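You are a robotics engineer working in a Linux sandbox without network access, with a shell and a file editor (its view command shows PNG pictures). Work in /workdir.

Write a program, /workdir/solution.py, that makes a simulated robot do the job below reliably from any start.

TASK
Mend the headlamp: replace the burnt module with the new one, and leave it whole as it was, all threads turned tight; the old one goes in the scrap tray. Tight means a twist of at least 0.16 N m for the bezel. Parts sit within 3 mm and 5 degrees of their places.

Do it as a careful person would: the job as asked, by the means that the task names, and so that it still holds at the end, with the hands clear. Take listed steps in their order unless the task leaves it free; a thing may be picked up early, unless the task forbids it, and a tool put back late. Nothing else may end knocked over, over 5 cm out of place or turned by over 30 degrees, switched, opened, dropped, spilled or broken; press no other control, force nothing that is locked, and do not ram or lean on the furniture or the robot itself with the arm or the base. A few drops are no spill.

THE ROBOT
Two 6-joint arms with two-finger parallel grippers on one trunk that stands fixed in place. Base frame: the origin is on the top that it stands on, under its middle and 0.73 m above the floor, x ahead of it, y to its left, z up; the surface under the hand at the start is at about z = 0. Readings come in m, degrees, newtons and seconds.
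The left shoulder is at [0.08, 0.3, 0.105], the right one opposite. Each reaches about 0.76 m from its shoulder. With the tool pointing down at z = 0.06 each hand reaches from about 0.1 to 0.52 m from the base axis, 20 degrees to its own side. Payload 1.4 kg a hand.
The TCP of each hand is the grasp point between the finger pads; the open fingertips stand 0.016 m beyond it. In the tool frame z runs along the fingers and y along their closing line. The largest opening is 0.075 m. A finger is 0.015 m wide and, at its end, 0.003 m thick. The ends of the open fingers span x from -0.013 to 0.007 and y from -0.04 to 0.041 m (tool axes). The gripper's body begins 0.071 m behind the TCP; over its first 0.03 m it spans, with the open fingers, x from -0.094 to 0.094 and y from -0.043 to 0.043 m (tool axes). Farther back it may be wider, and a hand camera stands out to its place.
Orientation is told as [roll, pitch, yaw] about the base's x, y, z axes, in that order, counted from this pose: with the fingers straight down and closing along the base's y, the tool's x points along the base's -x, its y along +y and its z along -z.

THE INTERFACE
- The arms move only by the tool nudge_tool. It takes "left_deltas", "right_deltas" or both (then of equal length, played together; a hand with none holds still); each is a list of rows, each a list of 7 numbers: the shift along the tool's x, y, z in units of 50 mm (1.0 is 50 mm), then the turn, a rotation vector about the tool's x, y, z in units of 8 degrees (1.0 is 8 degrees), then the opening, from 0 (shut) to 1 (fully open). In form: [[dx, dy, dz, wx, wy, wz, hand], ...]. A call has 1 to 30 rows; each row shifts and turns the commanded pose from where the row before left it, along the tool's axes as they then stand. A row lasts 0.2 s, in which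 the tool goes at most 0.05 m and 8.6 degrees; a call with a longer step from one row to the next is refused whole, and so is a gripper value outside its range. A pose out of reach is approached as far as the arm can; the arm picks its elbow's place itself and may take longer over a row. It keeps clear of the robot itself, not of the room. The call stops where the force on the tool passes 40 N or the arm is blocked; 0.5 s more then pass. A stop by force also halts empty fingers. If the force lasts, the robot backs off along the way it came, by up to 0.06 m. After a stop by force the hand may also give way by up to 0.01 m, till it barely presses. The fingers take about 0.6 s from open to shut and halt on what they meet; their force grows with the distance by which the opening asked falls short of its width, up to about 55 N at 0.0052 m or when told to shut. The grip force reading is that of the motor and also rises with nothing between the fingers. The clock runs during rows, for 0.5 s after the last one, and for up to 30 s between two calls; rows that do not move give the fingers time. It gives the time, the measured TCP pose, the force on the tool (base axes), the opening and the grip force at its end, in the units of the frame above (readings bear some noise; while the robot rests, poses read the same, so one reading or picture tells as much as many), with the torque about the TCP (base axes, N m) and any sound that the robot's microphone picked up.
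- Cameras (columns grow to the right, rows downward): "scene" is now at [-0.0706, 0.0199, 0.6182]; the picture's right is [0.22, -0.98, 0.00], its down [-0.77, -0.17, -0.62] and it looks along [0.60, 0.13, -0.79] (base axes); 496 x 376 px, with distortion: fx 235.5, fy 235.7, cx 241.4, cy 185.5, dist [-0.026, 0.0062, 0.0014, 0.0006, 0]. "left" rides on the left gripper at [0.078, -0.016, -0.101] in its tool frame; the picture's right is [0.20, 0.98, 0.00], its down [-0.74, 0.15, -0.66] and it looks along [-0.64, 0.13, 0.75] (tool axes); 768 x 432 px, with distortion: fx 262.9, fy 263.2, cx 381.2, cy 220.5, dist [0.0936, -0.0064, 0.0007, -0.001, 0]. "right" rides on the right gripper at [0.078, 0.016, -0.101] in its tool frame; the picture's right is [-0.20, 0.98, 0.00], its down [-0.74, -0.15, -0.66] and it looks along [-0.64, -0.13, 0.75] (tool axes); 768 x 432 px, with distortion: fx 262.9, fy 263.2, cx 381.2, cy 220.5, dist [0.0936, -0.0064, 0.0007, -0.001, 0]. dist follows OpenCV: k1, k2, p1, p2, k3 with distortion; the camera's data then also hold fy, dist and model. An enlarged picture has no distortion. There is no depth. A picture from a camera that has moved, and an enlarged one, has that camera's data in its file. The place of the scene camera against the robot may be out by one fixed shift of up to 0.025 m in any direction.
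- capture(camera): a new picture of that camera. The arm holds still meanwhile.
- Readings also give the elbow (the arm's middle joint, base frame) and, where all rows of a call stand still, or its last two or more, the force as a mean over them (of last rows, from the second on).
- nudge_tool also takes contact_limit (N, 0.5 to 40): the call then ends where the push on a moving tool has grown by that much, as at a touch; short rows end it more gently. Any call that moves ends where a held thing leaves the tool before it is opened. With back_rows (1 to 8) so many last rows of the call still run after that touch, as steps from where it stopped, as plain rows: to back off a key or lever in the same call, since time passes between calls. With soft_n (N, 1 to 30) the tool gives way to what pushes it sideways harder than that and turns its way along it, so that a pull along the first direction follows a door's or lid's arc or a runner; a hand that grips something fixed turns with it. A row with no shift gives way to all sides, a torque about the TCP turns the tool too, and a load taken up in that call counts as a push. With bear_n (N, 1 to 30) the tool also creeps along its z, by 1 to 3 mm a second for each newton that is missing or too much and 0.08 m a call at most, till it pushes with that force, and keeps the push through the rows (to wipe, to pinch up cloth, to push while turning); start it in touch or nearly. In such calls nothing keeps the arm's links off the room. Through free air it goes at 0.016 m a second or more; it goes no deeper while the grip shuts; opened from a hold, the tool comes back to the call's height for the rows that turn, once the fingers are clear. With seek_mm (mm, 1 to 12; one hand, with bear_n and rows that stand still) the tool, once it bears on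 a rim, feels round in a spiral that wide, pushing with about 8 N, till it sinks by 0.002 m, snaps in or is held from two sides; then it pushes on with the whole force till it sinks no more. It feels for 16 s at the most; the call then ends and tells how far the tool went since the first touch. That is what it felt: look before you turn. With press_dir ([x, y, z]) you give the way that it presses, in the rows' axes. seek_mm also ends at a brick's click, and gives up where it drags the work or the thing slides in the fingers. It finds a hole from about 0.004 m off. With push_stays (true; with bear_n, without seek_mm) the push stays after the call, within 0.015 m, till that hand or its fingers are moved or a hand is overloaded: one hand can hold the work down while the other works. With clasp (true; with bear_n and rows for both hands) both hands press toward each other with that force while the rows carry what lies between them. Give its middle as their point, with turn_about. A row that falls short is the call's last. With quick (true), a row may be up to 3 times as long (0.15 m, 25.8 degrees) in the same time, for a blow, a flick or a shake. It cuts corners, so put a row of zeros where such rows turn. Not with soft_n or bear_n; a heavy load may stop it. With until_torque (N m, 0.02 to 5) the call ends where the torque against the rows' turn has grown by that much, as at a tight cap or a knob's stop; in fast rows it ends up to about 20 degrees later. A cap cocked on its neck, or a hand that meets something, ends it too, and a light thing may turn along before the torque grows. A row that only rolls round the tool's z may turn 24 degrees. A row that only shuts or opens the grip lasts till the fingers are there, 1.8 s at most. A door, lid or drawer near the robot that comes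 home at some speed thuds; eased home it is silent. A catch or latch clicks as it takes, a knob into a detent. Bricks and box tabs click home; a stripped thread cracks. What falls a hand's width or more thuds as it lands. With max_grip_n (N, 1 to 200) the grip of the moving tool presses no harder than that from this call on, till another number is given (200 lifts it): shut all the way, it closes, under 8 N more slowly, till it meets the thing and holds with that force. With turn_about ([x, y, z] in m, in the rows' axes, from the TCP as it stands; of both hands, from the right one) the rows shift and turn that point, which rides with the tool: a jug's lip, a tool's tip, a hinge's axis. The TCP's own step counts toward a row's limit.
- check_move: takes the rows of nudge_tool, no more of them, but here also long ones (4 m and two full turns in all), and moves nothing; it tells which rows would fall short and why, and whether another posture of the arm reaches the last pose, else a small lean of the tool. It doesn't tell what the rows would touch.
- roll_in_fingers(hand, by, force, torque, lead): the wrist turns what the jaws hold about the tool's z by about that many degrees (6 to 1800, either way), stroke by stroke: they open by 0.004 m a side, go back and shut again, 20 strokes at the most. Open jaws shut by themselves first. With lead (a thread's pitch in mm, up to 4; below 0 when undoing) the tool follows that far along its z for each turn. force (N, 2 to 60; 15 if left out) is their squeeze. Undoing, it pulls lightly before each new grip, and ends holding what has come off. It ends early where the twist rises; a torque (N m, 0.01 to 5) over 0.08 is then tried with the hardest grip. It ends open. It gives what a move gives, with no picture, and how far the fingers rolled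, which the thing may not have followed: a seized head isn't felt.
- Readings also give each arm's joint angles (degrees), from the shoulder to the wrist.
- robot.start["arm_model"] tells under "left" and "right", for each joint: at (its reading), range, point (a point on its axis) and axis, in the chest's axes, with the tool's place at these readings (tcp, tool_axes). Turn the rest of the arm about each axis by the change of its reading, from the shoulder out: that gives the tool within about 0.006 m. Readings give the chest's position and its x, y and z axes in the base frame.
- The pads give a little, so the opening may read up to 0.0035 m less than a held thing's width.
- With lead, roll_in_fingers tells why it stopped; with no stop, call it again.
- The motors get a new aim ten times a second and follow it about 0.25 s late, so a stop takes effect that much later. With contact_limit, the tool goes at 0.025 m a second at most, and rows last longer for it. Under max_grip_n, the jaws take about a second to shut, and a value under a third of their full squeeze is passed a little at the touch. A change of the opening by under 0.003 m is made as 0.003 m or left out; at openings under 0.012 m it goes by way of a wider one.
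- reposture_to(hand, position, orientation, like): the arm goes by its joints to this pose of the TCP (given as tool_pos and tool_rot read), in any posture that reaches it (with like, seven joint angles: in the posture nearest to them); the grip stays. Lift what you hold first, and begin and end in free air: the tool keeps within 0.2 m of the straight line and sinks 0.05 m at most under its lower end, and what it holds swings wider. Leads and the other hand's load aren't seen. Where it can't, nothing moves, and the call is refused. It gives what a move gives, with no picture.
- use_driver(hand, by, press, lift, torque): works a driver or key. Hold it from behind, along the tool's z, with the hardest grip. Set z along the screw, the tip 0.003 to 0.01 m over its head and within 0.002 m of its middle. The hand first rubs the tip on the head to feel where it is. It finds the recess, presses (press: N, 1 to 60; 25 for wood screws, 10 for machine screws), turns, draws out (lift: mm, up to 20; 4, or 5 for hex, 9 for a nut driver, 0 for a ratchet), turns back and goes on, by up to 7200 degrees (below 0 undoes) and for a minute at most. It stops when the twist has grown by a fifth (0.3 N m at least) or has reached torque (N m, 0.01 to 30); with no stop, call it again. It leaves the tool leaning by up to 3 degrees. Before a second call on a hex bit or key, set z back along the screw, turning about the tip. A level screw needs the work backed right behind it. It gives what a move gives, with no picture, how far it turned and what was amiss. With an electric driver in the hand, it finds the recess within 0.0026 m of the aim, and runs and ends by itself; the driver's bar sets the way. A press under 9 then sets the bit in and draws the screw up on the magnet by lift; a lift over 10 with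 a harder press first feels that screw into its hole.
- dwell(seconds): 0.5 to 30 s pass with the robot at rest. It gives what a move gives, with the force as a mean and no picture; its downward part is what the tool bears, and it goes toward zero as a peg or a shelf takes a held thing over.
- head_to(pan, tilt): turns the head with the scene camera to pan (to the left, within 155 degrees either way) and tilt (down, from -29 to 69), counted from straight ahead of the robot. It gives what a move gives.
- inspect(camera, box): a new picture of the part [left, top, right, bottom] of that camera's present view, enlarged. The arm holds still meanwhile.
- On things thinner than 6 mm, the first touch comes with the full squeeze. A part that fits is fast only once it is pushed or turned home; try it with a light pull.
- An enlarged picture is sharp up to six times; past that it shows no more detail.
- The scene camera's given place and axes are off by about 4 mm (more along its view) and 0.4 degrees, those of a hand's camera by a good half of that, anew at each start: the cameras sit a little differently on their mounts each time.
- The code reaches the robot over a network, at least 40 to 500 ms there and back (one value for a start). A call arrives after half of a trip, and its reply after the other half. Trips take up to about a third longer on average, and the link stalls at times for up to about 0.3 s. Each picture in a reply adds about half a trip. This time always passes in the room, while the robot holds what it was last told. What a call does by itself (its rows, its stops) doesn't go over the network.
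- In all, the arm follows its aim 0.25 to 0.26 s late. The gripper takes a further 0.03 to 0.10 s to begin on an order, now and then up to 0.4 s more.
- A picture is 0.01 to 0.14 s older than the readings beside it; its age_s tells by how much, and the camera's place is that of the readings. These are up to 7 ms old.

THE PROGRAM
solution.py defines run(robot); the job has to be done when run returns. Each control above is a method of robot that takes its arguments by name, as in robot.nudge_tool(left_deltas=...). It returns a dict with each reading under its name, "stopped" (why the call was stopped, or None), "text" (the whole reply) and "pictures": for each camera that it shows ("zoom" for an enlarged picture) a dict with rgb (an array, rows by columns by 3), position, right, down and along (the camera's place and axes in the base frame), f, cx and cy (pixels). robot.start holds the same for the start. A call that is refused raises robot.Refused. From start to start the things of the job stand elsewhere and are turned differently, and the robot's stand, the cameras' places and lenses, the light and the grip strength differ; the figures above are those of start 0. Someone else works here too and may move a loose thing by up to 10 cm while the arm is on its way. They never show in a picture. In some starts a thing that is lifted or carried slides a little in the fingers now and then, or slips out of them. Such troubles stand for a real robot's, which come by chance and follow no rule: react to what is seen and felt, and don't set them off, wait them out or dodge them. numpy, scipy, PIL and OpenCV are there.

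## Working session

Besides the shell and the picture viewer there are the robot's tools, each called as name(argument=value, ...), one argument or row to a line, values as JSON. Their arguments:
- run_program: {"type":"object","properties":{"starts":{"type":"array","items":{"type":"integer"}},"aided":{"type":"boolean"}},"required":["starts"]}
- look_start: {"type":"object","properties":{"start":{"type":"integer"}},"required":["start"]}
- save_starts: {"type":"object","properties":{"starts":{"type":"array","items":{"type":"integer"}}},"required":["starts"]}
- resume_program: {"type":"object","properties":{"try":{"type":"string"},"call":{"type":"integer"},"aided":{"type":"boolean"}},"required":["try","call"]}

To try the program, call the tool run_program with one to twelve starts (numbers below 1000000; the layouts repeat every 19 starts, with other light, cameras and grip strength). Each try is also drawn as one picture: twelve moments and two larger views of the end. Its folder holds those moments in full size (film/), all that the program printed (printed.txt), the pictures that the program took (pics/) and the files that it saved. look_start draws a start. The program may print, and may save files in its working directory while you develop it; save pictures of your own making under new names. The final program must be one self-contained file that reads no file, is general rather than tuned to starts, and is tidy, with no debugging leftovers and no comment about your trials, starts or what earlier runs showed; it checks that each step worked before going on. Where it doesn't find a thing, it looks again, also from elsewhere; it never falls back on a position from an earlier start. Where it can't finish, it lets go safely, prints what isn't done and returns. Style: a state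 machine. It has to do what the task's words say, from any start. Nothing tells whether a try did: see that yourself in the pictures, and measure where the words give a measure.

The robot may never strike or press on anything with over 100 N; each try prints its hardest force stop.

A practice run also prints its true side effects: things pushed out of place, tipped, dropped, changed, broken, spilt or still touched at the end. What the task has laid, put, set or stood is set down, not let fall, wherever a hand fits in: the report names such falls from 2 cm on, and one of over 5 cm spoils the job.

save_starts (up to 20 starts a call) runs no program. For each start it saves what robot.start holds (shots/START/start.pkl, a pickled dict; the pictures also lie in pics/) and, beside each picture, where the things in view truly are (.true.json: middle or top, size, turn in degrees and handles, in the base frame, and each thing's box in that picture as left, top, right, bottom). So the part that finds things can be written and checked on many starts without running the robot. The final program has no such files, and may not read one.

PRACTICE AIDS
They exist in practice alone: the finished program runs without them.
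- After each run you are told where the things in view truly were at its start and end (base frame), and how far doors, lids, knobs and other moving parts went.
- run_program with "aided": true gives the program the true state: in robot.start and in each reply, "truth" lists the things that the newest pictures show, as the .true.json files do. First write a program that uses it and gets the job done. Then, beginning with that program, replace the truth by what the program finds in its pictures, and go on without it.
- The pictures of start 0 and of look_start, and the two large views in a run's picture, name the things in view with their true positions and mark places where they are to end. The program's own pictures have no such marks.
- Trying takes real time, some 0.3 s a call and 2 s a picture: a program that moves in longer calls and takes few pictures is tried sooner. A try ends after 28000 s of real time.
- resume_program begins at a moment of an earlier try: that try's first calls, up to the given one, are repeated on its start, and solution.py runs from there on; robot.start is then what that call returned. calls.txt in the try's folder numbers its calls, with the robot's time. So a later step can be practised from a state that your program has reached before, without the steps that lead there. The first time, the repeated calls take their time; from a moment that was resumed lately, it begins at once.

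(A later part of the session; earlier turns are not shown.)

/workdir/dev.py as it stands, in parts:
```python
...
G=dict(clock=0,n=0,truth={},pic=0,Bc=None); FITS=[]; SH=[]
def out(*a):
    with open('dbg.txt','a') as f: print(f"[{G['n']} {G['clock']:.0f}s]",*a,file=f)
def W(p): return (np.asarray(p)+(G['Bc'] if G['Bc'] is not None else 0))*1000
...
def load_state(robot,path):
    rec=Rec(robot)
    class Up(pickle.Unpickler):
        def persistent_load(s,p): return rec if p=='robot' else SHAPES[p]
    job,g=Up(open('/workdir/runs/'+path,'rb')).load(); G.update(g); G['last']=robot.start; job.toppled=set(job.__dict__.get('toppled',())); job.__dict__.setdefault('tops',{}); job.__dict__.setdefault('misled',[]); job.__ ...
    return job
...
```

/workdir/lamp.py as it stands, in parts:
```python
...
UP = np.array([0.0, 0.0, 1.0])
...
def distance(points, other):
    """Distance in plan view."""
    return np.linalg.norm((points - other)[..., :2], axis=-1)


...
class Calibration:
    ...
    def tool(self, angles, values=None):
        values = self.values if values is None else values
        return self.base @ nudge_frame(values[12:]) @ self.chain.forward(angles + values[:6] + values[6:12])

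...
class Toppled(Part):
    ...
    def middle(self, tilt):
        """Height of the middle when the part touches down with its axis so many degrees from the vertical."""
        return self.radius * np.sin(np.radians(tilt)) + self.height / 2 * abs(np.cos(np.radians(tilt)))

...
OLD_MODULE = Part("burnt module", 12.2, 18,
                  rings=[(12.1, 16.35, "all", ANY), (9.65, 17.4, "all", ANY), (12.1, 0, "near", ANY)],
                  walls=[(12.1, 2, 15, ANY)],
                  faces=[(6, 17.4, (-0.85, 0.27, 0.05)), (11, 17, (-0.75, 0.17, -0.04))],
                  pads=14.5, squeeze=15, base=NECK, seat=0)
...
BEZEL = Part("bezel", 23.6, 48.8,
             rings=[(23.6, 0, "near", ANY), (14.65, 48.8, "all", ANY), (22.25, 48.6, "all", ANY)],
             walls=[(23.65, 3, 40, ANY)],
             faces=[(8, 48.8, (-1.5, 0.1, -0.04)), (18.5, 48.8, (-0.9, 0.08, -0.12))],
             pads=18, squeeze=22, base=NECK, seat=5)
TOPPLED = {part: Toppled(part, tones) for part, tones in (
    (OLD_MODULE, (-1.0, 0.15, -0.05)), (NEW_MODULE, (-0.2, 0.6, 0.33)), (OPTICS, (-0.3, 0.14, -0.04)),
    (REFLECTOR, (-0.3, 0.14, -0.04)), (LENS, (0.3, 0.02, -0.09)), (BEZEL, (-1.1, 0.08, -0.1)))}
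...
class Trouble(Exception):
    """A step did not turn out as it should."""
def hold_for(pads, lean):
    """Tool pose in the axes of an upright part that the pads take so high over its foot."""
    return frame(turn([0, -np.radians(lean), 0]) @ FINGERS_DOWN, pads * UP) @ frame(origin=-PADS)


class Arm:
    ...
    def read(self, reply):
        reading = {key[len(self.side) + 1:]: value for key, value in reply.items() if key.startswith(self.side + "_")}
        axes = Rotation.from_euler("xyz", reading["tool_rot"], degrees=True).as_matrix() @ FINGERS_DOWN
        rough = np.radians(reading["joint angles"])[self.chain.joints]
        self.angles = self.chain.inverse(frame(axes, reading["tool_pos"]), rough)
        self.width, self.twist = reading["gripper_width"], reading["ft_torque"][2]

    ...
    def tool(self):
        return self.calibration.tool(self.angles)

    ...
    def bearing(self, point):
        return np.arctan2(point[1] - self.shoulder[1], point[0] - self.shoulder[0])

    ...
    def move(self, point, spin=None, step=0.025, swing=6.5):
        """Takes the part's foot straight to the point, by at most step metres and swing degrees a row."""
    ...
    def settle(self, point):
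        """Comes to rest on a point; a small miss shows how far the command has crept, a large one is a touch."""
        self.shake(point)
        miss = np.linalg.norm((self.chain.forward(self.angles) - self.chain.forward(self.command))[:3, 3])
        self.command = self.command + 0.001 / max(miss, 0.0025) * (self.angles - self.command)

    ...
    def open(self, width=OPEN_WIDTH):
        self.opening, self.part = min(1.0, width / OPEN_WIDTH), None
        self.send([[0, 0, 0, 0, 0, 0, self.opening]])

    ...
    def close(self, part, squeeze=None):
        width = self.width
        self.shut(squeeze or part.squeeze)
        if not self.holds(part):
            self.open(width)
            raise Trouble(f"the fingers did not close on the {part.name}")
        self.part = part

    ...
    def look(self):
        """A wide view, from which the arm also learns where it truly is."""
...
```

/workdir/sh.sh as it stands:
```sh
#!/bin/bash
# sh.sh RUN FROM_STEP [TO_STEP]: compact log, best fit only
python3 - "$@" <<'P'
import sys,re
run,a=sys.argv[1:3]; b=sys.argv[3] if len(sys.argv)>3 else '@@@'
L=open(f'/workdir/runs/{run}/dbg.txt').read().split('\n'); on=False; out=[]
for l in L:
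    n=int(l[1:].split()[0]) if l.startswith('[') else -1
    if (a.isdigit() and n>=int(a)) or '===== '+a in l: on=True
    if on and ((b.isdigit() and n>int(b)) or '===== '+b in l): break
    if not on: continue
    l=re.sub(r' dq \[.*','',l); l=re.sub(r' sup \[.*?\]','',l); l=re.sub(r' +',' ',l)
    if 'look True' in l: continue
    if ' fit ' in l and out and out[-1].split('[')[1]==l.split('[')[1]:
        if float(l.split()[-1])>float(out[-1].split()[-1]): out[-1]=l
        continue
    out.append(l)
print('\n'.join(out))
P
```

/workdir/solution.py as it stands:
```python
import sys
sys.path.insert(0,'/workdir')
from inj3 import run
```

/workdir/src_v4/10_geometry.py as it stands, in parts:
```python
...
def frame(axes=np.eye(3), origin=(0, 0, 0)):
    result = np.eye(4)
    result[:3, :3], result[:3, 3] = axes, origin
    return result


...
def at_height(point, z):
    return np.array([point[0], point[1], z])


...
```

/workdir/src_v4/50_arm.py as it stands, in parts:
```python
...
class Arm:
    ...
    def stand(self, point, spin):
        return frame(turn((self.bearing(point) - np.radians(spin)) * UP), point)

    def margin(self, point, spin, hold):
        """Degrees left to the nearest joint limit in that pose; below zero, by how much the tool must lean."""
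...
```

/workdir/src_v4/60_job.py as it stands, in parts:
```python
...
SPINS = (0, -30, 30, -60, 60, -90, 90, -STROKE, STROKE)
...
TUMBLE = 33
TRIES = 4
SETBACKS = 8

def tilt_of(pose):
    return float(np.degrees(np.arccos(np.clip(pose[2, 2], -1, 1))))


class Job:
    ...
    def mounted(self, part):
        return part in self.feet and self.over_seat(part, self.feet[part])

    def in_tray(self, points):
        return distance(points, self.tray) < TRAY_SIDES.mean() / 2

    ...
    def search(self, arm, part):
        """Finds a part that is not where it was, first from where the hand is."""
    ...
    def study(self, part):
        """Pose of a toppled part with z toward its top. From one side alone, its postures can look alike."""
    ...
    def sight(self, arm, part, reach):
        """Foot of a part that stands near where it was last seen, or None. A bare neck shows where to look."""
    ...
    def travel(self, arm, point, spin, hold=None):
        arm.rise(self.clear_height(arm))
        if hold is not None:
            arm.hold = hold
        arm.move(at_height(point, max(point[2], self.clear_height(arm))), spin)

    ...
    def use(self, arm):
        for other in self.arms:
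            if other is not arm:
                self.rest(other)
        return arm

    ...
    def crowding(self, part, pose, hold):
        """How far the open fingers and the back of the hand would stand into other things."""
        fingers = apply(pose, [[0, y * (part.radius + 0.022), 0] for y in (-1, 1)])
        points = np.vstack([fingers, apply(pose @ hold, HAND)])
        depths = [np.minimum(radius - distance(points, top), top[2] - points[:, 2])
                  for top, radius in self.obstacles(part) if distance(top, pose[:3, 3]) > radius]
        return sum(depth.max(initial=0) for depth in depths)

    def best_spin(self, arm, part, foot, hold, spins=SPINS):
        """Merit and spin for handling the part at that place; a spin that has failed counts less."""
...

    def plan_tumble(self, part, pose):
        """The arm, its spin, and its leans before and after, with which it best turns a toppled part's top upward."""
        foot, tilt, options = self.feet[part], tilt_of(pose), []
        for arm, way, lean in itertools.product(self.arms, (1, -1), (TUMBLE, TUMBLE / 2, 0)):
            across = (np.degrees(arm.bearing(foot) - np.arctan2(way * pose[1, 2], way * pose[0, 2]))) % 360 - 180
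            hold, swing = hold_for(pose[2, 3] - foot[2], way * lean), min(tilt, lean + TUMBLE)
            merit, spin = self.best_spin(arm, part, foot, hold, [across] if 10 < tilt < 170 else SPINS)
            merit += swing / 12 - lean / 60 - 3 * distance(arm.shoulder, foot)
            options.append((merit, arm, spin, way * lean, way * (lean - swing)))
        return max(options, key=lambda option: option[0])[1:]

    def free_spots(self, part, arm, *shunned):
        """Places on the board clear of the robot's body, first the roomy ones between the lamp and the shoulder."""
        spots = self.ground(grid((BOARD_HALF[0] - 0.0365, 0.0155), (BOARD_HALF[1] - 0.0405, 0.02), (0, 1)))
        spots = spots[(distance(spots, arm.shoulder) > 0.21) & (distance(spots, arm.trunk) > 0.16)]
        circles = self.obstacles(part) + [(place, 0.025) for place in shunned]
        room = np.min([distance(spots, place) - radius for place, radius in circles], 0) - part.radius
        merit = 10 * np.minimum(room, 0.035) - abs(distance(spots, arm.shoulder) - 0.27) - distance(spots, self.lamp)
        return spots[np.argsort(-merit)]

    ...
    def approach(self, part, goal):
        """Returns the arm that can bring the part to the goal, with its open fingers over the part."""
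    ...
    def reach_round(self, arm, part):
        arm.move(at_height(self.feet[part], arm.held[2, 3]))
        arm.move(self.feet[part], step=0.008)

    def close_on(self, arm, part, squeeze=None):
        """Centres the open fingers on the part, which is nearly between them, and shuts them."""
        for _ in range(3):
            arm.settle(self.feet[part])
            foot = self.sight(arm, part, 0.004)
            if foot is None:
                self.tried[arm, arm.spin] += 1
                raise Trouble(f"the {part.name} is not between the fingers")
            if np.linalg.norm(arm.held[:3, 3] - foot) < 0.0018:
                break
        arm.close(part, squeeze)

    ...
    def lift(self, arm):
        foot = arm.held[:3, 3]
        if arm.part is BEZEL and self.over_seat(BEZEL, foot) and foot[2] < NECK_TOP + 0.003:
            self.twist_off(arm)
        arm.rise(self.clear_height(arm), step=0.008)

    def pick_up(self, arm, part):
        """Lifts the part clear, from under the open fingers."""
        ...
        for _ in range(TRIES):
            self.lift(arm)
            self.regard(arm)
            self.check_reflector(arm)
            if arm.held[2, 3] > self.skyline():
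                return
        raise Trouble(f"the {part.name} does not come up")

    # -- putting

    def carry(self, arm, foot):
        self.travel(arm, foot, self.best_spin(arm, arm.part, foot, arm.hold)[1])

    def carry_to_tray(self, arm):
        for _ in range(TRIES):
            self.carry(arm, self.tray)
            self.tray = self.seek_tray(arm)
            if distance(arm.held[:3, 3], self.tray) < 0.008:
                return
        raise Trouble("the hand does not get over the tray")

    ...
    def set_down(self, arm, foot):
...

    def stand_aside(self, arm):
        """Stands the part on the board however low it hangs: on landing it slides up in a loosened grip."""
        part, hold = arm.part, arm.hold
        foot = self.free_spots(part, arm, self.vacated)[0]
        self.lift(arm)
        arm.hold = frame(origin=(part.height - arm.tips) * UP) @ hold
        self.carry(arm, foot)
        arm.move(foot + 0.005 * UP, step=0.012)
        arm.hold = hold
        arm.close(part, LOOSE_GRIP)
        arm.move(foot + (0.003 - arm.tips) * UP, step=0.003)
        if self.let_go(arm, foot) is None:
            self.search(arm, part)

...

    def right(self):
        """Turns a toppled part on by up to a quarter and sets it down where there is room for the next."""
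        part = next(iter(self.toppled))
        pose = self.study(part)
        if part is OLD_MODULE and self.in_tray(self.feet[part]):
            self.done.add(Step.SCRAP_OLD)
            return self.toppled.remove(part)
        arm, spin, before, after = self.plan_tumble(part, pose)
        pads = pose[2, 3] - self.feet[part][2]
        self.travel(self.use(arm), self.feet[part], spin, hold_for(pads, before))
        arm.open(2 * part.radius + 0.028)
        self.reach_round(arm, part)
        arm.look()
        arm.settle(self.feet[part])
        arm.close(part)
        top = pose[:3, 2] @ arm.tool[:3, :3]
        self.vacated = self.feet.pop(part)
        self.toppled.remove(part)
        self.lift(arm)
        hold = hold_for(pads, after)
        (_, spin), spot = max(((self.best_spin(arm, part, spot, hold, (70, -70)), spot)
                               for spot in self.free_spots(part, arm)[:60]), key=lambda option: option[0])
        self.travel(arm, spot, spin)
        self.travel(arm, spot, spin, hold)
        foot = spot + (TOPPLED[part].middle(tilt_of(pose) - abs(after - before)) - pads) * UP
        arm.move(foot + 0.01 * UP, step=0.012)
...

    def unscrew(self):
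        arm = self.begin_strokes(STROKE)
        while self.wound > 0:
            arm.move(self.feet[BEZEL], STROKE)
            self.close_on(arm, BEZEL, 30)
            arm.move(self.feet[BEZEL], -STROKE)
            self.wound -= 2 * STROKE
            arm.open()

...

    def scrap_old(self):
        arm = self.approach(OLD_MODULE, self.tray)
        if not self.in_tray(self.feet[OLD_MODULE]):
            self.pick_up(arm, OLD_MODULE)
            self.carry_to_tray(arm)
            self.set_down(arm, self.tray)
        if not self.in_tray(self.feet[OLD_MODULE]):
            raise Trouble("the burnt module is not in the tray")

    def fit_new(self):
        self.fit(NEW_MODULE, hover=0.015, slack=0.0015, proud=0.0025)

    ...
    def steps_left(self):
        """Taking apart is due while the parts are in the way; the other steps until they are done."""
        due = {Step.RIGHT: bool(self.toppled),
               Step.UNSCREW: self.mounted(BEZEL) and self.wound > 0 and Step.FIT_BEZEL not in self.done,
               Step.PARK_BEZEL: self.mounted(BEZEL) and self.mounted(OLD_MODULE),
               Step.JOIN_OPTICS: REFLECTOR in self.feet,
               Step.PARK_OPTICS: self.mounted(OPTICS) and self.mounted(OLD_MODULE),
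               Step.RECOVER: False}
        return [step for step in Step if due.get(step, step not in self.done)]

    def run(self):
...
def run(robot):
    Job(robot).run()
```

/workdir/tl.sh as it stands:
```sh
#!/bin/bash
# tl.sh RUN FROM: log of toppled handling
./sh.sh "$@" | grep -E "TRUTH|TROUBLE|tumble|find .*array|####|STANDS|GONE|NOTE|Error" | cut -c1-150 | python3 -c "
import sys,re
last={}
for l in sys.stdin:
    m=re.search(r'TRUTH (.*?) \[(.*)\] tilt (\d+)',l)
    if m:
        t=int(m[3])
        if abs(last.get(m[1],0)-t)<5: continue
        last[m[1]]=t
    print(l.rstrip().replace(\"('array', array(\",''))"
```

```bash
cd /workdir; cat ed.py; cat > /tmp/e60.py <<'E'
import re
p='/workdir/src/60_job.py'; s=open(p).read()
def sub(a,b):
    global s
    assert s.count(a)==1,(s.count(a),a)
    s=s.replace(a,b)
def between(a,b,new):
    global s
    i=s.index(a); j=s.index(b,i); s=s[:i]+new+s[j:]
sub('SETBACKS = 8','SETBACKS = 12')
between('    def plan_tumble(self','    def free_spots(self','''    def plan_tumble(self, part, pose, wanted):
        """The arm, its spin, and its leans before and after, that best raise a toppled part's top by wanted degrees."""
        foot, options = self.feet[part], []
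        for arm, way, lean in itertools.product(self.arms, (1, -1), (TUMBLE, TUMBLE / 2, 0)):
            across = (np.degrees(arm.bearing(foot) - np.arctan2(way * pose[1, 2], way * pose[0, 2]))) % 360 - 180
            hold, swing = hold_for(pose[2, 3] - foot[2], way * lean), min(wanted, lean + TUMBLE)
            merit, spin = self.best_spin(arm, part, foot, hold, [across] if 10 < tilt_of(pose) < 170 else SPINS)
            merit += swing / 12 - lean / 60 - 3 * distance(arm.shoulder, foot)
            options.append((merit, arm, spin, way * lean, way * (lean - swing)))
        return max(options, key=lambda option: option[0])[1:]

    def tumbling_place(self, arm, pads, lean):
        """A free spot and a spin at which the hand can lean so, and for a further tumble also the other way."""
        def merit(option):
            spot, spin = option
            return sum(weight * self.best_spin(arm, arm.part, spot, hold_for(pads, angle), [spin])[0]
                       for weight, angle in ((2, lean), (1, -lean)))

        return max(itertools.product(self.free_spots(arm.part, arm)[:60], (70, -70)), key=merit)

''')
sub('''                self.tried[arm, arm.spin] += 1
                raise Trouble(f"the {part.name} is not between the fingers")
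''','''                self.tried[arm, arm.spin] += 1
                if self.tried.total() > 2 and not self.mounted(part):
                    self.toppled.add(part)
                raise Trouble(f"the {part.name} is not between the fingers")
''')
sub('''    # -- putting
''','''    def pick_up_toppled(self, arm, part, spin, hold):
        """Lifts the part clear; returns the tool's axes as it took hold."""
        self.travel(self.use(arm), self.feet[part], spin, hold)
        arm.open(2 * part.radius + 0.028)
        self.reach_round(arm, part)
        arm.look()
        arm.settle(self.feet[part])
        arm.close(part)
        axes, self.vacated = arm.tool[:3, :3], self.feet.pop(part)
        self.toppled.remove(part)
        self.lift(arm)
        return axes

    # -- putting
''')
sub('''    def stand_aside(self, arm):''','''    def lay_down(self, arm, spot, rise):
        """Lets go of a toppled part on the spot, with the hand higher by rise than where it took hold."""
        part = arm.part
        arm.move(spot + (rise + 0.01) * UP, step=0.012)
        arm.move(spot + (rise - 0.001) * UP, step=0.002)
        self.feet[part] = spot
        arm.open(2 * part.radius + 0.016)

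    def stand_aside(self, arm):''')
between('    def right(self):','    def unscrew(self):','''    def right(self):
        """Turns a toppled part on by up to a quarter and sets it down where there is room for the next."""
        part = next(iter(self.toppled - {OLD_MODULE}))
        pose = self.study(part)
        pads, tilt = pose[2, 3] - self.feet[part][2], tilt_of(pose)
        arm, spin, before, after = self.plan_tumble(part, pose, tilt)
        top = pose[:3, 2] @ self.pick_up_toppled(arm, part, spin, hold_for(pads, before))
        spot, spin = self.tumbling_place(arm, pads, after)
        self.travel(arm, spot, spin)
        self.travel(arm, spot, spin, hold_for(pads, after))
        self.lay_down(arm, spot, TOPPLED[part].middle(tilt - abs(after - before)) - pads)
        self.tops[part] = arm.tool[:3, :3] @ top
        self.travel(arm, spot, spin, hold_for(pads, 0))
        if self.sight(arm, part, 0.018) is None:
            self.search(arm, part)
        del self.tops[part]

''')
between('    def scrap_old(self):','    def fit_new(self):','''    def scrap_upright(self):
        arm = self.approach(OLD_MODULE, self.tray)
        if not self.in_tray(self.feet[OLD_MODULE]):
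            self.pick_up(arm, OLD_MODULE)
            self.carry_to_tray(arm)
            self.set_down(arm, self.tray)

    def scrap_toppled(self):
        """The burnt module goes in the tray as it lies."""
        pose = self.study(OLD_MODULE)
        if not self.in_tray(self.feet[OLD_MODULE]):
            arm, spin, lean, _ = self.plan_tumble(OLD_MODULE, pose, 0)
            self.pick_up_toppled(arm, OLD_MODULE, spin, hold_for(pose[2, 3] - self.feet[OLD_MODULE][2], lean))
            self.carry_to_tray(arm)
            self.lay_down(arm, self.tray, 0)
            self.toppled.add(OLD_MODULE)
            self.study(OLD_MODULE)

    def scrap_old(self):
        if OLD_MODULE in self.toppled:
            self.scrap_toppled()
        else:
            self.scrap_upright()
        if not self.in_tray(self.feet[OLD_MODULE]):
            raise Trouble("the burnt module is not in the tray")

''')
sub('Step.RIGHT: bool(self.toppled),','Step.RIGHT: bool(self.toppled - {OLD_MODULE}),')
open(p,'w').write(s)
E
python3 /tmp/e60.py && python3 build.py && awk 'length>120' lamp.py; python3 -c "import lamp"; sed -i 's/lambda s,r,pre,part,p:out(.PLAN.,part.name,r\[0\].side,.tumble./lambda s,r,pre,part,p,w:out("PLAN",part.name,r[0].side,"tumble"/' dev.py; grep -n plan_tumble dev.py; ls runs/050_start404/state* runs/050_start408/state*; ./tl.sh 050_start408 1 | tail -20
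```

```text
def sub(f,a,b):
    f='/workdir/'+f; s=open(f).read(); assert s.count(a)==1,(f,a,s.count(a)); open(f,'w').write(s.replace(a,b))
def between(f,a,b,new):
    """replace from the start of a up to (not including) b"""
    f='/workdir/'+f; s=open(f).read(); assert s.count(a)==1,(f,a,s.count(a)); i=s.index(a); j=s.index(b,i+1) if b else len(s); open(f,'w').write(s[:i]+new+s[j:])
58:wrap(Job,'plan_tumble',lambda s,r,pre,part,p,w:out("PLAN",part.name,r[0].side,"tumble",np.array(r[1:]),'top',100*p[:3,2],'at',W(p[:3,3])))
runs/050_start404/state_0_SURVEY.pkl
runs/050_start404/state_115_RECOVER.pkl
runs/050_start404/state_116_PARK_OPTICS.pkl
runs/050_start404/state_157_SCRAP_OLD.pkl
runs/050_start404/state_187_RECOVER.pkl
runs/050_start404/state_188_SCRAP_OLD.pkl
runs/050_start404/state_215_RECOVER.pkl
runs/050_start404/state_215_RIGHT.pkl
runs/050_start404/state_247_SCRAP_OLD.pkl
runs/050_start404/state_24_UNSCREW.pkl
runs/050_start404/state_287_RECOVER.pkl
runs/050_start404/state_287_RIGHT.pkl
runs/050_start404/state_303_RECOVER.pkl
runs/050_start404/state_304_SCRAP_OLD.pkl
runs/050_start404/state_339_FIT_NEW.pkl
runs/050_start404/state_376_FIT_OPTICS.pkl
runs/050_start404/state_410_FIT_BEZEL.pkl
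runs/050_start404/state_431_RECOVER.pkl
runs/050_start404/state_431_RIGHT.pkl
runs/050_start404/state_473_RECOVER.pkl
runs/050_start404/state_473_RIGHT.pkl
runs/050_start404/state_516_RECOVER.pkl
runs/050_start404/state_516_RIGHT.pkl
runs/050_start404/state_559_RECOVER.pkl
runs/050_start404/state_559_RIGHT.pkl
runs/050_start404/state_602_RECOVER.pkl
runs/050_start404/state_602_RIGHT.pkl
runs/050_start404/state_645_RECOVER.pkl
runs/050_start404/state_645_RIGHT.pkl
runs/050_start404/state_688_RECOVER.pkl
runs/050_start404/state_688_RIGHT.pkl
runs/050_start404/state_704_RECOVER.pkl
runs/050_start404/state_706_FIT_BEZEL.pkl
runs/050_start404/state_727_RECOVER.pkl
runs/050_start404/state_727_RIGHT.pkl
runs/050_start404/state_770_RECOVER.pkl
runs/050_start404/state_89_PARK_BEZEL.pkl
runs/050_start408/state_0_SURVEY.pkl
runs/050_start408/state_115_RECOVER.pkl
runs/050_start408/state_116_PARK_OPTICS.pkl
runs/050_start408/state_157_SCRAP_OLD.pkl
runs/050_start408/state_187_RECOVER.pkl
runs/050_start408/state_188_SCRAP_OLD.pkl
runs/050_start408/state_226_RECOVER.pkl
runs/050_start408/state_226_RIGHT.pkl
runs/050_start408/state_23_UNSCREW.pkl
runs/050_start408/state_251_SCRAP_OLD.pkl
runs/050_start408/state_260_RECOVER.pkl
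runs/050_start408/state_261_SCRAP_OLD.pkl
runs/050_start408/state_270_RECOVER.pkl
runs/050_start408/state_271_SCRAP_OLD.pkl
runs/050_start408/state_280_RECOVER.pkl
runs/050_start408/state_281_SCRAP_OLD.pkl
runs/050_start408/state_290_RECOVER.pkl
runs/050_start408/state_291_SCRAP_OLD.pkl
runs/050_start408/state_300_RECOVER.pkl
runs/050_start408/state_301_SCRAP_OLD.pkl
runs/050_start408/state_310_RECOVER.pkl
runs/050_start408/state_311_SCRAP_OLD.pkl
runs/050_start408/state_320_RECOVER.pkl
runs/050_start408/state_85_PARK_BEZEL.pkl
[113 216s] #### DROP bezel row 0 of 5
[114 218s] TRUTH bezel [201.0 58.0 3.0] tilt 90 yaw 54.0
[115 222s] !!!! TROUBLE dropped
[185 296s] #### DROP burnt module row 3 of 9
[186 299s] TRUTH burnt module [301.0 -19.0 8.0] tilt 162 yaw 80.0
[187 303s] !!!! TROUBLE dropped
[192 306s] find burnt module 192 [301.5, -21.5, 12.0]))
[197 311s] find burnt module 197 [302.5, -20.5, 12.0]))
[226 377s] find toppled burnt module [292.5, -16.5, 12.0]))
[226 377s] !!!! TROUBLE the burnt module has toppled
[234 394s] tumble locate burnt module [300.9 -19.1 23.6] [-21.0 -25.0 94.5] share 0.79
[234 394s] PLAN burnt module right tumble [ 0.6 0.0 -19.0] top [-21.0 -25.0 94.5] at [300.9 -19.1 23.6]
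[244 433s] TRUTH burnt module [ 351.0 -260.0 77.0] tilt 179 yaw -32.0
[260 454s] !!!! TROUBLE the burnt module is not between the fingers
[270 468s] !!!! TROUBLE the burnt module is not between the fingers
[280 482s] !!!! TROUBLE the burnt module is not between the fingers
[290 498s] !!!! TROUBLE the burnt module is not between the fingers
[300 514s] !!!! TROUBLE the burnt module is not between the fingers
[310 531s] !!!! TROUBLE the burnt module is not between the fingers
[320 549s] !!!! TROUBLE the burnt module is not between the fingers
```

```bash
cd /workdir; python3 - <<'E'
import re
p='/workdir/src/60_job.py'; s=open(p).read()
a='''        """A free spot and a spin at which the hand can lean so, and for a further tumble also the other way."""'''
b='''        """A free spot and a spin at which the hand can lean so, and also both ways for a further tumble."""'''
assert a in s; s=s.replace(a,b)
a="for weight, angle in ((2, lean), (1, -lean)))"
assert a in s; s=s.replace(a,"for weight, angle in ((2, lean), (1, TUMBLE), (1, -TUMBLE)))")
open(p,'w').write(s)
E
python3 build.py; mkdir -p /tmp/w; cd /tmp/w; cat > t.py <<'E'
import sys,time; sys.path.insert(0,'/workdir')
import dev; from dev import *
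class R: start={'clock':0}; Refused=Exception
job=load_state(R,'050_start404/state_473_RIGHT.pkl')
print({k.name:W(v) for k,v in job.feet.items()},W(job.tray))
foot=np.array([.2649,-.1347,.012])-G['Bc']; top=np.array([.893,-.449,0])
for arm in job.arms:
  for way in (1,-1):
    for lean in (33,16.5,0):
        across=(np.degrees(arm.bearing(foot)-np.arctan2(way*top[1],way*top[0])))%360-180
        hold=hold_for(.0236,way*lean)
        print(arm.side,way,lean,round(across),'margin',round(arm.margin(foot,across,hold),1),round(arm.margin(at_height(foot,.07),across,hold),1),'crowd',round(200*job.crowding(BEZEL,arm.stand(foot,across),hold),1))
arm=job.arms[1]; arm.part=BEZEL; del job.feet[BEZEL]
t=time.time(); spot,spin=job.tumbling_place(arm,.0236,33); print(W(spot),spin,time.time()-t,[job.best_spin(arm,BEZEL,spot,hold_for(.0236,a),[spin]) for a in (33,-33)])
E
python3 t.py
```

```text
{'neck': array([320.2, -49.8,  43.0]), 'burnt module': array([414.4, 133.6,  16.0]), 'new module': array([320.4, -50.7,  43.6]), 'reflector and lens': array([320.5, -49.2,  54.7]), 'bezel': array([ 250.5, -128.5,   12.0])} [414.0 133.2  16.0]
left 1 33 141 margin -33.6 -36.9 crowd 0.0
left 1 16.5 141 margin -25.1 -27.4 crowd 0.0
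left 1 0 141 margin -19.7 -19.9 crowd 0.0
left -1 33 -39 margin -32.0 -37.0 crowd 0.0
left -1 16.5 -39 margin -19.3 -24.9 crowd 0.0
left -1 0 -39 margin -6.2 -12.1 crowd 0.0
right 1 33 -116 margin -10.7 -10.8 crowd 0.0
right 1 16.5 -116 margin -1.3 -1.3 crowd 0.0
right 1 0 -116 margin 10.0 9.9 crowd 0.0
right -1 33 64 margin 8.6 -3.0 crowd 0.0
right -1 16.5 64 margin 18.9 6.3 crowd 0.0
right -1 0 64 margin 23.8 14.2 crowd 0.0
[ 241.0 -170.0   12.0] 70 1.341740608215332 [(np.float64(5.3), 70), (np.float64(-5.094147876518026), 70)]
```

```bash
cd /workdir; PYTHONPATH=. python3 - <<'E'
from ed import *
sub('src/60_job.py','''            merit += swing / 12 - lean / 60 - 3 * distance(arm.shoulder, foot)
''','''            merit += swing / 4 - lean / 15 - 600 * self.crowding(part, arm.stand(foot, spin), hold)
            merit -= 10 * distance(arm.shoulder, foot)
''')
sub('src/60_job.py','(70, -70)), key=merit)','(80, -80)), key=merit)')
E
python3 build.py; cd /tmp/w; cat >> t.py <<'E'
job.feet[BEZEL]=foot; pose=frame(np.c_[[0,0,1],np.cross(top,[0,0,1]),top],foot+.0236*UP)
r=job.plan_tumble(BEZEL,pose,90); print(r[0].side,r[1:])
E
python3 t.py | tail -2; cd /workdir; grep -n "" runs/050_start404/calls.txt | sed -n '430,433p' | cut -c1-150; grep -n "" runs/050_start408/calls.txt | sed -n '225,228p;250,253p' | cut -c1-150; grep "=====" runs/050_start404/dbg.txt | grep -E "^\[431"; grep "=====" runs/050_start408/dbg.txt | grep -E "^\[(251|226)"
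```

```text
[ 256.5 -170.0   12.0] 80 1.302633285522461 [(np.float64(5.2), 80), (np.float64(-0.964969636371027), 80)]
right (np.float64(63.7370509327657), 0, 33)
430:430 840.4 s nudge_tool
431:431 840.9 s inspect
432:432 847.7 s nudge_tool
433:433 848.1 s capture
225:225 376.9 s nudge_tool
226:226 377.2 s inspect
227:227 384.1 s nudge_tool
228:228 384.4 s capture
250:250 441.3 s capture
251:251 441.9 s inspect
252:252 445.9 s nudge_tool
253:253 447.1 s nudge_tool
[431 840s] ===== RECOVER
[431 840s] ===== RIGHT
[226 377s] ===== RECOVER
[226 377s] ===== RIGHT
[251 441s] ===== SCRAP_OLD
```

```bash
cd /workdir; PYTHONPATH=. python3 - <<'E'
from ed import *
between('src/60_job.py','    def plan_tumble(self','    def free_spots(self','''    def ease(self, arm, part, foot, spin, hold):
        """How freely the hand stands at a toppled part."""
        return min(3, arm.margin(foot, spin, hold)) - 500 * self.crowding(part, arm.stand(foot, spin), hold)

    def plan_tumble(self, part, pose, wanted):
        """The arm, its spin, and its leans before and after, that best raise a toppled part's top by wanted degrees."""
        foot, options = self.feet[part], []
        for arm, way, lean in itertools.product(self.arms, (1, -1), (TUMBLE, TUMBLE / 2, 0)):
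            across = (np.degrees(arm.bearing(foot) - np.arctan2(way * pose[1, 2], way * pose[0, 2]))) % 360 - 180
            hold, swing = hold_for(pose[2, 3] - foot[2], way * lean), min(wanted, lean + TUMBLE)
            merit = swing / 6 - lean / 30 - 3 * distance(arm.shoulder, foot)
            options += [(merit + self.ease(arm, part, foot, spin, hold), arm, spin, way * lean, way * (lean - swing))
                        for spin in ([across] if 10 < tilt_of(pose) < 170 else SPINS)]
        return max(options, key=lambda option: option[0])[1:]

    def tumbling_place(self, arm, pads):
        """A free spot and a spin at which the hand can lean both ways."""
        def merit(option):
            return min(self.ease(arm, arm.part, *option, hold_for(pads, lean)) for lean in (TUMBLE, -TUMBLE))

        return max(itertools.product(self.free_spots(arm.part, arm)[:60], (75, -75)), key=merit)

''')
sub('src/60_job.py','self.tumbling_place(arm, pads, after)','self.tumbling_place(arm, pads)')
E
python3 build.py; awk 'length>120' lamp.py; cd /tmp/w; sed -i 's/tumbling_place(arm,.0236,33)/tumbling_place(arm,.0236)/' t.py; python3 t.py | tail -2
cd /workdir; cat > exp.py <<'E'
from dev import *
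def until(step):
    def script(job):
        class Stop(BaseException): pass
        def stop(): raise Stop
        setattr(job,step,stop)
        try: job.run()
        except Stop: out('REACHED',step); print('reached',step)
    return script
SCRIPTS={840:('050_start404/state_431_RIGHT.pkl',until('tighten')),
 441:('050_start408/state_251_SCRAP_OLD.pkl',until('fit_optics'))}
E
cp stub.py solution.py
```

```text
[ 241.0 -130.0   12.0] 75 0.4544100761413574 [(np.float64(5.25), 75), (np.float64(-3.5668151539208015), 75)]
right (np.float64(63.7370509327657), -33, 33)
```

resume_program(
  try="050_start408",
  call=251,
  aided=true,
)

```text
start 408: the program ran to its end; ended at 896 s after 216 calls; force stops 0; side effects: none; picture: runs/051_start408/film.png
truly, at the start (base frame, m): new module middle [0.363, -0.085, 0.023], turned -82.0 degrees; lens middle [0.27, -0.1, 0.08], turned -90.0 degrees; bezel middle [0.27, -0.1, 0.067], turned -90.0 degrees; scrap tray top [0.365, 0.085, 0.016], turned -90.0 degrees; scrap tray middle [0.365, 0.085, 0.022], turned -90.0 degrees; headlamp board middle [0.315, -0.1, 0.012], turned -90.0 degrees; headlamp body middle [0.269, -0.1, 0.031], turned -90.0 degrees; headlamp leaflet middle [0.583, -0.1, 0.133], turned -90.0 degrees
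truly, at the end (base frame, m): new module middle [0.27, -0.101, 0.054], turned 160.0 degrees; reflector middle [0.329, -0.166, 0.024], turned -108.0 degrees; lens middle [0.328, -0.166, 0.037], turned -107.0 degrees; bezel middle [0.215, 0.077, 0.036], turned 54.0 degrees; burnt module middle [0.364, 0.088, 0.027], turned 115.0 degrees; scrap tray top [0.365, 0.085, 0.016], turned -90.0 degrees; headlamp body middle [0.269, -0.101, 0.031], turned -90.0 degrees; headlamp board middle [0.315, -0.1, 0.012], turned -90.0 degrees; scrap tray middle [0.365, 0.085, 0.022], turned -90.0 degrees; headlamp leaflet middle [0.583, -0.1, 0.133], turned -90.0 degrees
Trying to put the burnt module in the scrap tray: the burnt module is not between the fingers.
Trying to put the burnt module in the scrap tray: the burnt module is not between the fingers.
Trying to put the burnt module in the scrap tray: the burnt module is not between the fingers.
Trying to put in the new module: the right arm stopped (stopped in row 4 (right hand): the held thing left the tool; the commanded pose is now the measured one).
Trying to put in the new module: the new module has toppled.
Trying to stand up what has toppled: the fingers did not close on the new module.
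Trying to stand up what has toppled: the new module has toppled.
reached fit_optics
```

```bash
cd /workdir; ./tl.sh 051_start408 1 | tail -40; ./sh.sh 051_start408 FIT_NEW | head -60 | cut -c1-190
```

```text
[260 454s] !!!! TROUBLE the burnt module is not between the fingers
[270 468s] !!!! TROUBLE the burnt module is not between the fingers
[280 482s] !!!! TROUBLE the burnt module is not between the fingers
[289 497s] tumble locate burnt module [ 351.4 -259.4 23.7] [ 0.8 -5.6 99.8] share 0.76
[289 497s] PLAN burnt module right tumble [0 0 0] top [ -0.8 5.6 -99.8] at [ 351.4 -259.4 23.7]
[296 526s] TRUTH burnt module [ 351.0 -261.0 12.0] tilt 179 yaw -31.0
[313 563s] tumble locate burnt module [364.3 88.1 26.7] [-12.2 -6.6 99.0] share 0.67
[328 605s] TRUTH new module [ 352.0 -145.0 8.0] tilt 90 yaw 109.0
[328 605s] NOTE stopped in row 4 (right hand): the held thing left the tool; the commanded pose is now the measured one ['stopped in row 4 (right hand
[328 605s] !!!! TROUBLE the right arm stopped (stopped in row 4 (right hand): the held thing left the tool; the commanded pose is now the measured one
[361 664s] find toppled new module [ 352.5, -146.5, 12.0]))
[361 664s] !!!! TROUBLE the new module has toppled
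[369 680s] tumble locate new module [ 352.3 -149.3 22.1] [-94.2 -33.4 -3.3] share 0.76
[369 680s] PLAN new module right tumble [ 8.5 -16.5 33.0] top [94.2 33.4 3.3] at [ 352.3 -149.3 22.1]
[377 710s] !!!! TROUBLE the fingers did not close on the new module
[387 727s] tumble locate new module [ 336.0 -159.3 28.4] [71.8 67.5 17.0] share 0.37
[411 791s] find toppled new module [322.5, -72.5, 12.0]))
[411 791s] !!!! TROUBLE the new module has toppled
[419 808s] tumble locate new module [322.8 -77.3 23.5] [-89.7 -44.1 -4.5] share 0.66
[419 808s] PLAN new module right tumble [ 15.2 -16.5 33.0] top [89.7 44.1 4.5] at [322.8 -77.3 23.5]
[427 839s] TRUTH new module [325.0 -78.0 61.0] tilt 83 yaw -93.0
[429 845s] TRUTH new module [ 345.0 -259.0 69.0] tilt 91 yaw -152.0
[430 848s] TRUTH new module [ 343.0 -261.0 65.0] tilt 42 yaw 127.0
[433 853s] TRUTH new module [ 339.0 -252.0 12.0] tilt 0 yaw 126.0
[313 563s] ===== FIT_NEW
[313 563s] PLAN new module right lean 0 0
[314 584s] move l foot [309.2 392.4 149.6] tilt 0.5 spin 0 err [-1.6 1.7 -0.4] F [1.0, -0.2, 0.9] tw 0.0 w 0.0521
[315 588s] move r foot [362.3 -85.3 63.6] tilt 0.2 spin 0 err [-0.2 0.1 0.3] F [-3.7, -2.7, -2.2] tw -0.02 w 0.0409
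[316 589s] open r foot [362.6 -85.0 63.6] tilt 0.2 spin 0 err [0.1 0.4 0.3] F [-2.8, -2.0, -1.5] tw 0.05 w 0.0528 0.0
[318 589s] fit new module [364.0 -84.6 11.6] tilt [ 0.0 -0.1] share 0.99
[319 591s] move r foot [364.7 -85.4 66.3] tilt 0.1 spin 0 err [ 0.8 -0.6 0.8] F [-3.7, -2.2, -1.7] tw 0.04 w 0.0528
[320 593s] move r foot [365.2 -84.0 14.1] tilt 0.2 spin 0 err [1.3 0.7 2.1] F [-0.3, -0.4, 0.2] tw -0.02 w 0.0528
[321 596s] shake r foot [364.7 -84.3 12.9] tilt 0.1 spin 0 err [0.9 0.5 0.9] F [-0.9, 0.1, -1.0] tw 0.0 w 0.0528
[323 596s] fit new module [363.9 -84.5 12.0] tilt [ 0.0 -0.0] share 1.00
[324 600s] close r foot [364.9 -84.4 12.4] tilt 0.1 spin 0 err [1.5 0.5 1.0] F [0.0, -0.8, 0.6] tw 0.02 w 0.023 13.9
[325 602s] TRUTH new module [364.0 -85.0 72.0] tilt 0 yaw -82.0
[325 602s] move r foot [365.4 -84.9 72.3] tilt 0.2 spin 0 err [ 0.6 -0.4 -1.5] F [-2.9, -2.2, -1.0] tw 0.0 w 0.023
[327 602s] fit new module [364.7 -84.7 72.6] tilt [-0.2 -0.2] share 0.99
[328 605s] TRUTH new module [ 352.0 -145.0 8.0] tilt 90 yaw 109.0
[328 605s] TRUTH headlamp body [ 269.0 -100.0 12.0] tilt 0 yaw -90.0
[328 605s] NOTE stopped in row 4 (right hand): the held thing left the tool; the commanded pose is now the measured one ['stopped in row 4 (right hand): the held thing left the tool; the com
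[328 605s] !!!! TROUBLE the right arm stopped (stopped in row 4 (right hand): the held thing left the tool; the commanded pose is now the measured one)
[328 605s] ===== RECOVER
[329 606s] TRUTH new module [ 353.0 -148.0 10.0] tilt 90 yaw 109.0
[329 606s] TRUTH reflector [ 344.0 -180.0 12.0] tilt 0 yaw -111.0
[329 606s] open r foot [272.0 -99.8 75.3] tilt 0.1 spin 0 err [ 0.5 -0.0 -0.1] F [-0.6, -0.7, 0.0] tw 0.03 w 0.0401 0.0
[329 606s] ===== FIT_NEW
[329 606s] PLAN new module right lean 0 0
[330 608s] move r foot [270.5 -99.8 62.2] tilt 0.3 spin 0 err [-0.1 0.1 -1.3] F [2.8, 0.3, 0.8] tw 0.02 w 0.0401
[331 609s] open r foot [270.9 -99.7 62.7] tilt 0.1 spin 0 err [ 0.2 0.1 -0.8] F [1.6, 0.5, 0.1] tw -0.05 w 0.0521 0.0
[333 609s] fit neck's side [270.4 -99.9 43.0] tilt [-0.1 0.1] share 0.96
[335 609s] fit new module [ 271.5 -100.4 43.2] tilt [-0.0 0.0] share 0.15
[337 609s] fit new module [ 263.2 -104.4 49.0] tilt [-0.2 -0.2] share 0.48
[338 609s] nospot new module
[338 609s] nospot new module
[338 609s] nospot new module
[338 609s] nospot new module
[338 609s] find new module 338 None
[339 616s] move r foot [ 312.4 -389.3 149.2] tilt 0.6 spin 0 err [ 2.0 0.0 -0.8] F [-3.0, 1.8, -2.0] tw 0.0 w 0.0521
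[340 616s] nospot new module
[340 616s] nospot new module
[340 616s] nospot new module
[340 616s] nospot new module
[340 616s] find new module 340 None
[341 620s] move l foot [202.2 80.0 170.5] tilt 1.8 spin 0 err [-3.8 1.2 0.7] F [-0.9, 2.5, -1.8] tw -0.03 w 0.0521
[342 620s] nospot new module
[342 620s] nospot new module
[342 620s] nospot new module
[342 620s] nospot new module
[342 620s] find new module 342 None
[343 624s] move l foot [203.3 81.0 171.2] tilt 1.6 spin 60 err [-2.7 2.3 1.3] F [-0.5, 0.9, -0.8] tw 0.06 w 0.0521
[344 624s] nospot new module
[344 624s] nospot new module
[344 624s] nospot new module
[344 624s] nospot new module
[344 624s] find new module 344 None
[345 629s] move l foot [203.5 80.2 170.8] tilt 1.6 spin -60 err [-2.6 1.5 1.0] F [1.8, -1.3, 1.2] tw -0.05 w 0.0521
[346 629s] nospot new module
[346 629s] nospot new module
[346 629s] nospot new module
[346 629s] nospot new module
[346 629s] find new module 346 None
[347 633s] move l foot [305.8 394.0 150.8] tilt 0.3 spin 0 err [-5.0 3.4 0.8] F [-3.0, -2.3, -1.0] tw 0.03 w 0.0521
[348 636s] move r foot [ 270.8 -135.1 169.5] tilt 0.2 spin 0 err [-1.2 -0.1 -0.5] F [-2.2, -2.4, -2.3] tw 0.04 w 0.0521
```

resume_program(
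  try="050_start404",
  call=431,
  aided=true,
)

```text
start 404: the program ran to its end; ended at 1460 s after 239 calls; force stops 0; side effects: none; picture: runs/052_start404/film.png
truly, at the start (base frame, m): new module middle [0.471, -0.144, 0.023], turned 138.0 degrees; lens middle [0.32, -0.05, 0.08], turned -90.0 degrees; bezel middle [0.32, -0.05, 0.067], turned -90.0 degrees; scrap tray top [0.415, 0.135, 0.016], turned -90.0 degrees; scrap tray middle [0.415, 0.135, 0.022], turned -90.0 degrees; headlamp board middle [0.365, -0.05, 0.012], turned -90.0 degrees; headlamp body middle [0.319, -0.05, 0.031], turned -90.0 degrees; headlamp leaflet middle [0.633, -0.05, 0.133], turned -90.0 degrees
truly, at the end (base frame, m): new module middle [0.319, -0.051, 0.054], turned 165.0 degrees; reflector middle [0.319, -0.051, 0.067], turned -88.0 degrees; lens middle [0.319, -0.05, 0.08], turned -87.0 degrees; bezel middle [0.32, -0.051, 0.072], turned 75.0 degrees; burnt module middle [0.415, 0.134, 0.027], turned -96.0 degrees; scrap tray top [0.415, 0.135, 0.016], turned -90.0 degrees; headlamp body middle [0.319, -0.051, 0.031], turned -90.0 degrees; headlamp board middle [0.365, -0.05, 0.012], turned -90.0 degrees; scrap tray middle [0.415, 0.135, 0.022], turned -90.0 degrees; headlamp leaflet middle [0.633, -0.05, 0.133], turned -90.0 degrees
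truly, parts that move: light switch rocker turns from -7 (shut) to 7 (open) degrees: 7 at the start, 7 to 7 on the way, 7 at the end
Trying to stand up what has toppled: the left arm stopped (stopped in row 11 (left hand): the held thing left the tool; the commanded pose is now the measured one).
Trying to put back the bezel: the bezel has toppled.
Trying to put back the bezel: the bezel does not stand as it seemed to.
Trying to stand up what has toppled: the bezel has toppled.
Trying to stand up what has toppled: the bezel has toppled.
reached tighten
```

```bash
cd /workdir; ./sh.sh 051_start408 369 380 | cut -c1-190; ./tl.sh 052_start404 1 | tail -30
```

```text
[369 680s] tumble locate new module [ 352.3 -149.3 22.1] [-94.2 -33.4 -3.3] share 0.76
[369 680s] PLAN new module right tumble [ 8.5 -16.5 33.0] top [94.2 33.4 3.3] at [ 352.3 -149.3 22.1]
[370 696s] move r foot [ 355.0 -146.9 67.9] tilt 5.5 spin 8 err [1.3 1.6 1.4] F [-2.4, -1.4, 0.1] tw -0.02 w 0.075
[371 698s] open r foot [ 355.6 -147.1 66.6] tilt 5.4 spin 8 err [1.8 1.5 0.1] F [-1.9, -1.7, 0.9] tw -0.01 w 0.0522 0.0
[372 699s] move r foot [ 354.9 -148.8 65.7] tilt 5.1 spin 8 err [ 1.2 -0.2 0.1] F [-1.9, -0.6, -0.2] tw -0.01 w 0.0522
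[373 702s] TRUTH lens [ 345.0 -180.0 29.0] tilt 0 yaw -111.0
[373 702s] move r foot [ 353.4 -148.2 36.9] tilt 1.9 spin 8 err [ 0.4 0.9 25.1] F [-0.2, 0.4, 10.5] tw 0.08 w 0.0522
[375 705s] TRUTH lens [ 344.0 -180.0 29.0] tilt 0 yaw -111.0
[375 705s] shake r foot [ 355.7 -151.7 37.3] tilt 2.1 spin 8 err [ 2.6 -2.4 25.5] F [2.7, 1.6, 10.2] tw 0.05 w 0.0522
[376 709s] TRUTH new module [ 344.0 -121.0 7.0] tilt 90 yaw 108.0
[376 709s] TRUTH reflector [ 329.0 -166.0 12.0] tilt 0 yaw -108.0
[376 709s] TRUTH lens [ 328.0 -166.0 29.0] tilt 0 yaw -107.0
[377 710s] TRUTH new module [324.0 -77.0 10.0] tilt 90 yaw -66.0
[377 710s] open r foot [ 354.1 -150.7 17.7] tilt 0.8 spin 8 err [ 1.5 -1.4 5.7] F [0.4, 0.2, 0.4] tw -0.01 w 0.0526 0.0
[377 710s] !!!! TROUBLE the fingers did not close on the new module
[377 710s] ===== RECOVER
[378 712s] move r foot [ 355.1 -150.7 64.8] tilt 5.0 spin 8 err [-0.3 -0.5 -1.7] F [1.0, 1.3, -0.5] tw 0.05 w 0.0526
[378 712s] ===== RIGHT
[379 713s] move r foot [ 356.2 -150.5 65.2] tilt 5.2 spin 8 err [-0.3 -0.3 -1.3] F [-2.5, -1.4, 0.0] tw 0.0 w 0.0526
[380 717s] move r foot [ 353.7 -149.4 87.1] tilt 0.3 spin -90 err [ 1.3 -0.1 0.0] F [1.3, 0.3, -0.1] tw -0.09 w 0.0526
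[448 905s] TRUTH bezel [ 235.0 -114.0 3.0] tilt 90 yaw 124.0
[449 908s] NOTE stopped in row 11 (left hand): the held thing left the tool; the commanded pose is now the measured one ['stopped in row 11 (left hand
[449 908s] !!!! TROUBLE the left arm stopped (stopped in row 11 (left hand): the held thing left the tool; the commanded pose is now the measured one)
[474 966s] find toppled bezel [ 254.5, -132.5, 12.0]))
[474 966s] !!!! TROUBLE the bezel has toppled
[482 985s] tumble locate bezel [ 264.7 -129.6 34.4] [-83.5 -55.0 -3.0] share 0.60
[482 985s] PLAN bezel left tumble [ 81.2 33.0 -33.0] top [83.5 55.0 3.0] at [ 264.7 -129.6 34.4]
[495 1039s] TRUTH bezel [237.0 61.0 79.0] tilt 154 yaw -75.0
[498 1045s] TRUTH bezel [226.0 52.0 12.0] tilt 180 yaw -70.0
[506 1060s] find bezel 506 [228.5, 51.5, 12.0]))
[514 1075s] find bezel 514 [228.5, 51.5, 12.0]))
[521 1090s] find bezel 521 [228.5, 51.5, 12.0]))
[526 1097s] find bezel 526 [225.5, 53.5, 12.0]))
[533 1112s] find bezel 533 [228.5, 51.5, 12.0]))
[533 1112s] !!!! TROUBLE the bezel does not stand as it seemed to
[541 1128s] tumble locate bezel [225.0 51.5 37.5] [ 2.5 2.6 99.9] share 0.67
[541 1128s] PLAN bezel left tumble [ 0 33 -33] top [ -2.5 -2.6 -99.9] at [225.0 51.5 37.5]
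[552 1177s] TRUTH bezel [243.0 67.0 84.0] tilt 117 yaw -149.0
[555 1182s] TRUTH bezel [240.0 53.0 4.0] tilt 90 yaw 144.0
[577 1234s] find toppled bezel [228.5, 41.5, 12.0]))
[577 1234s] !!!! TROUBLE the bezel has toppled
[585 1249s] tumble locate bezel [242.7 51.4 33.5] [54.4 83.9 3.0] share 0.49
[603 1315s] find toppled bezel [244.5, 53.5, 12.0]))
[603 1315s] !!!! TROUBLE the bezel has toppled
[611 1330s] tumble locate bezel [242.8 51.2 34.1] [55.9 82.8 3.8] share 0.59
[611 1330s] PLAN bezel left tumble [ 68.8 33.0 -33.0] top [55.9 82.8 3.8] at [242.8 51.2 34.1]
[622 1374s] TRUTH bezel [241.0 65.0 82.0] tilt 27 yaw 89.0
[625 1380s] TRUTH bezel [240.0 65.0 12.0] tilt 0 yaw 94.0
[647 1425s] TRUTH bezel [240.0 64.0 99.0] tilt 5 yaw 96.0
[650 1429s] TRUTH bezel [320.0 -49.0 101.0] tilt 0 yaw 75.0
```

```bash
cd /workdir; cp -r src src_v5; printf "import sys\nsys.path.insert(0,'/workdir')\nfrom inj3 import run\n" > solution.py
```

```text
(no output)
```

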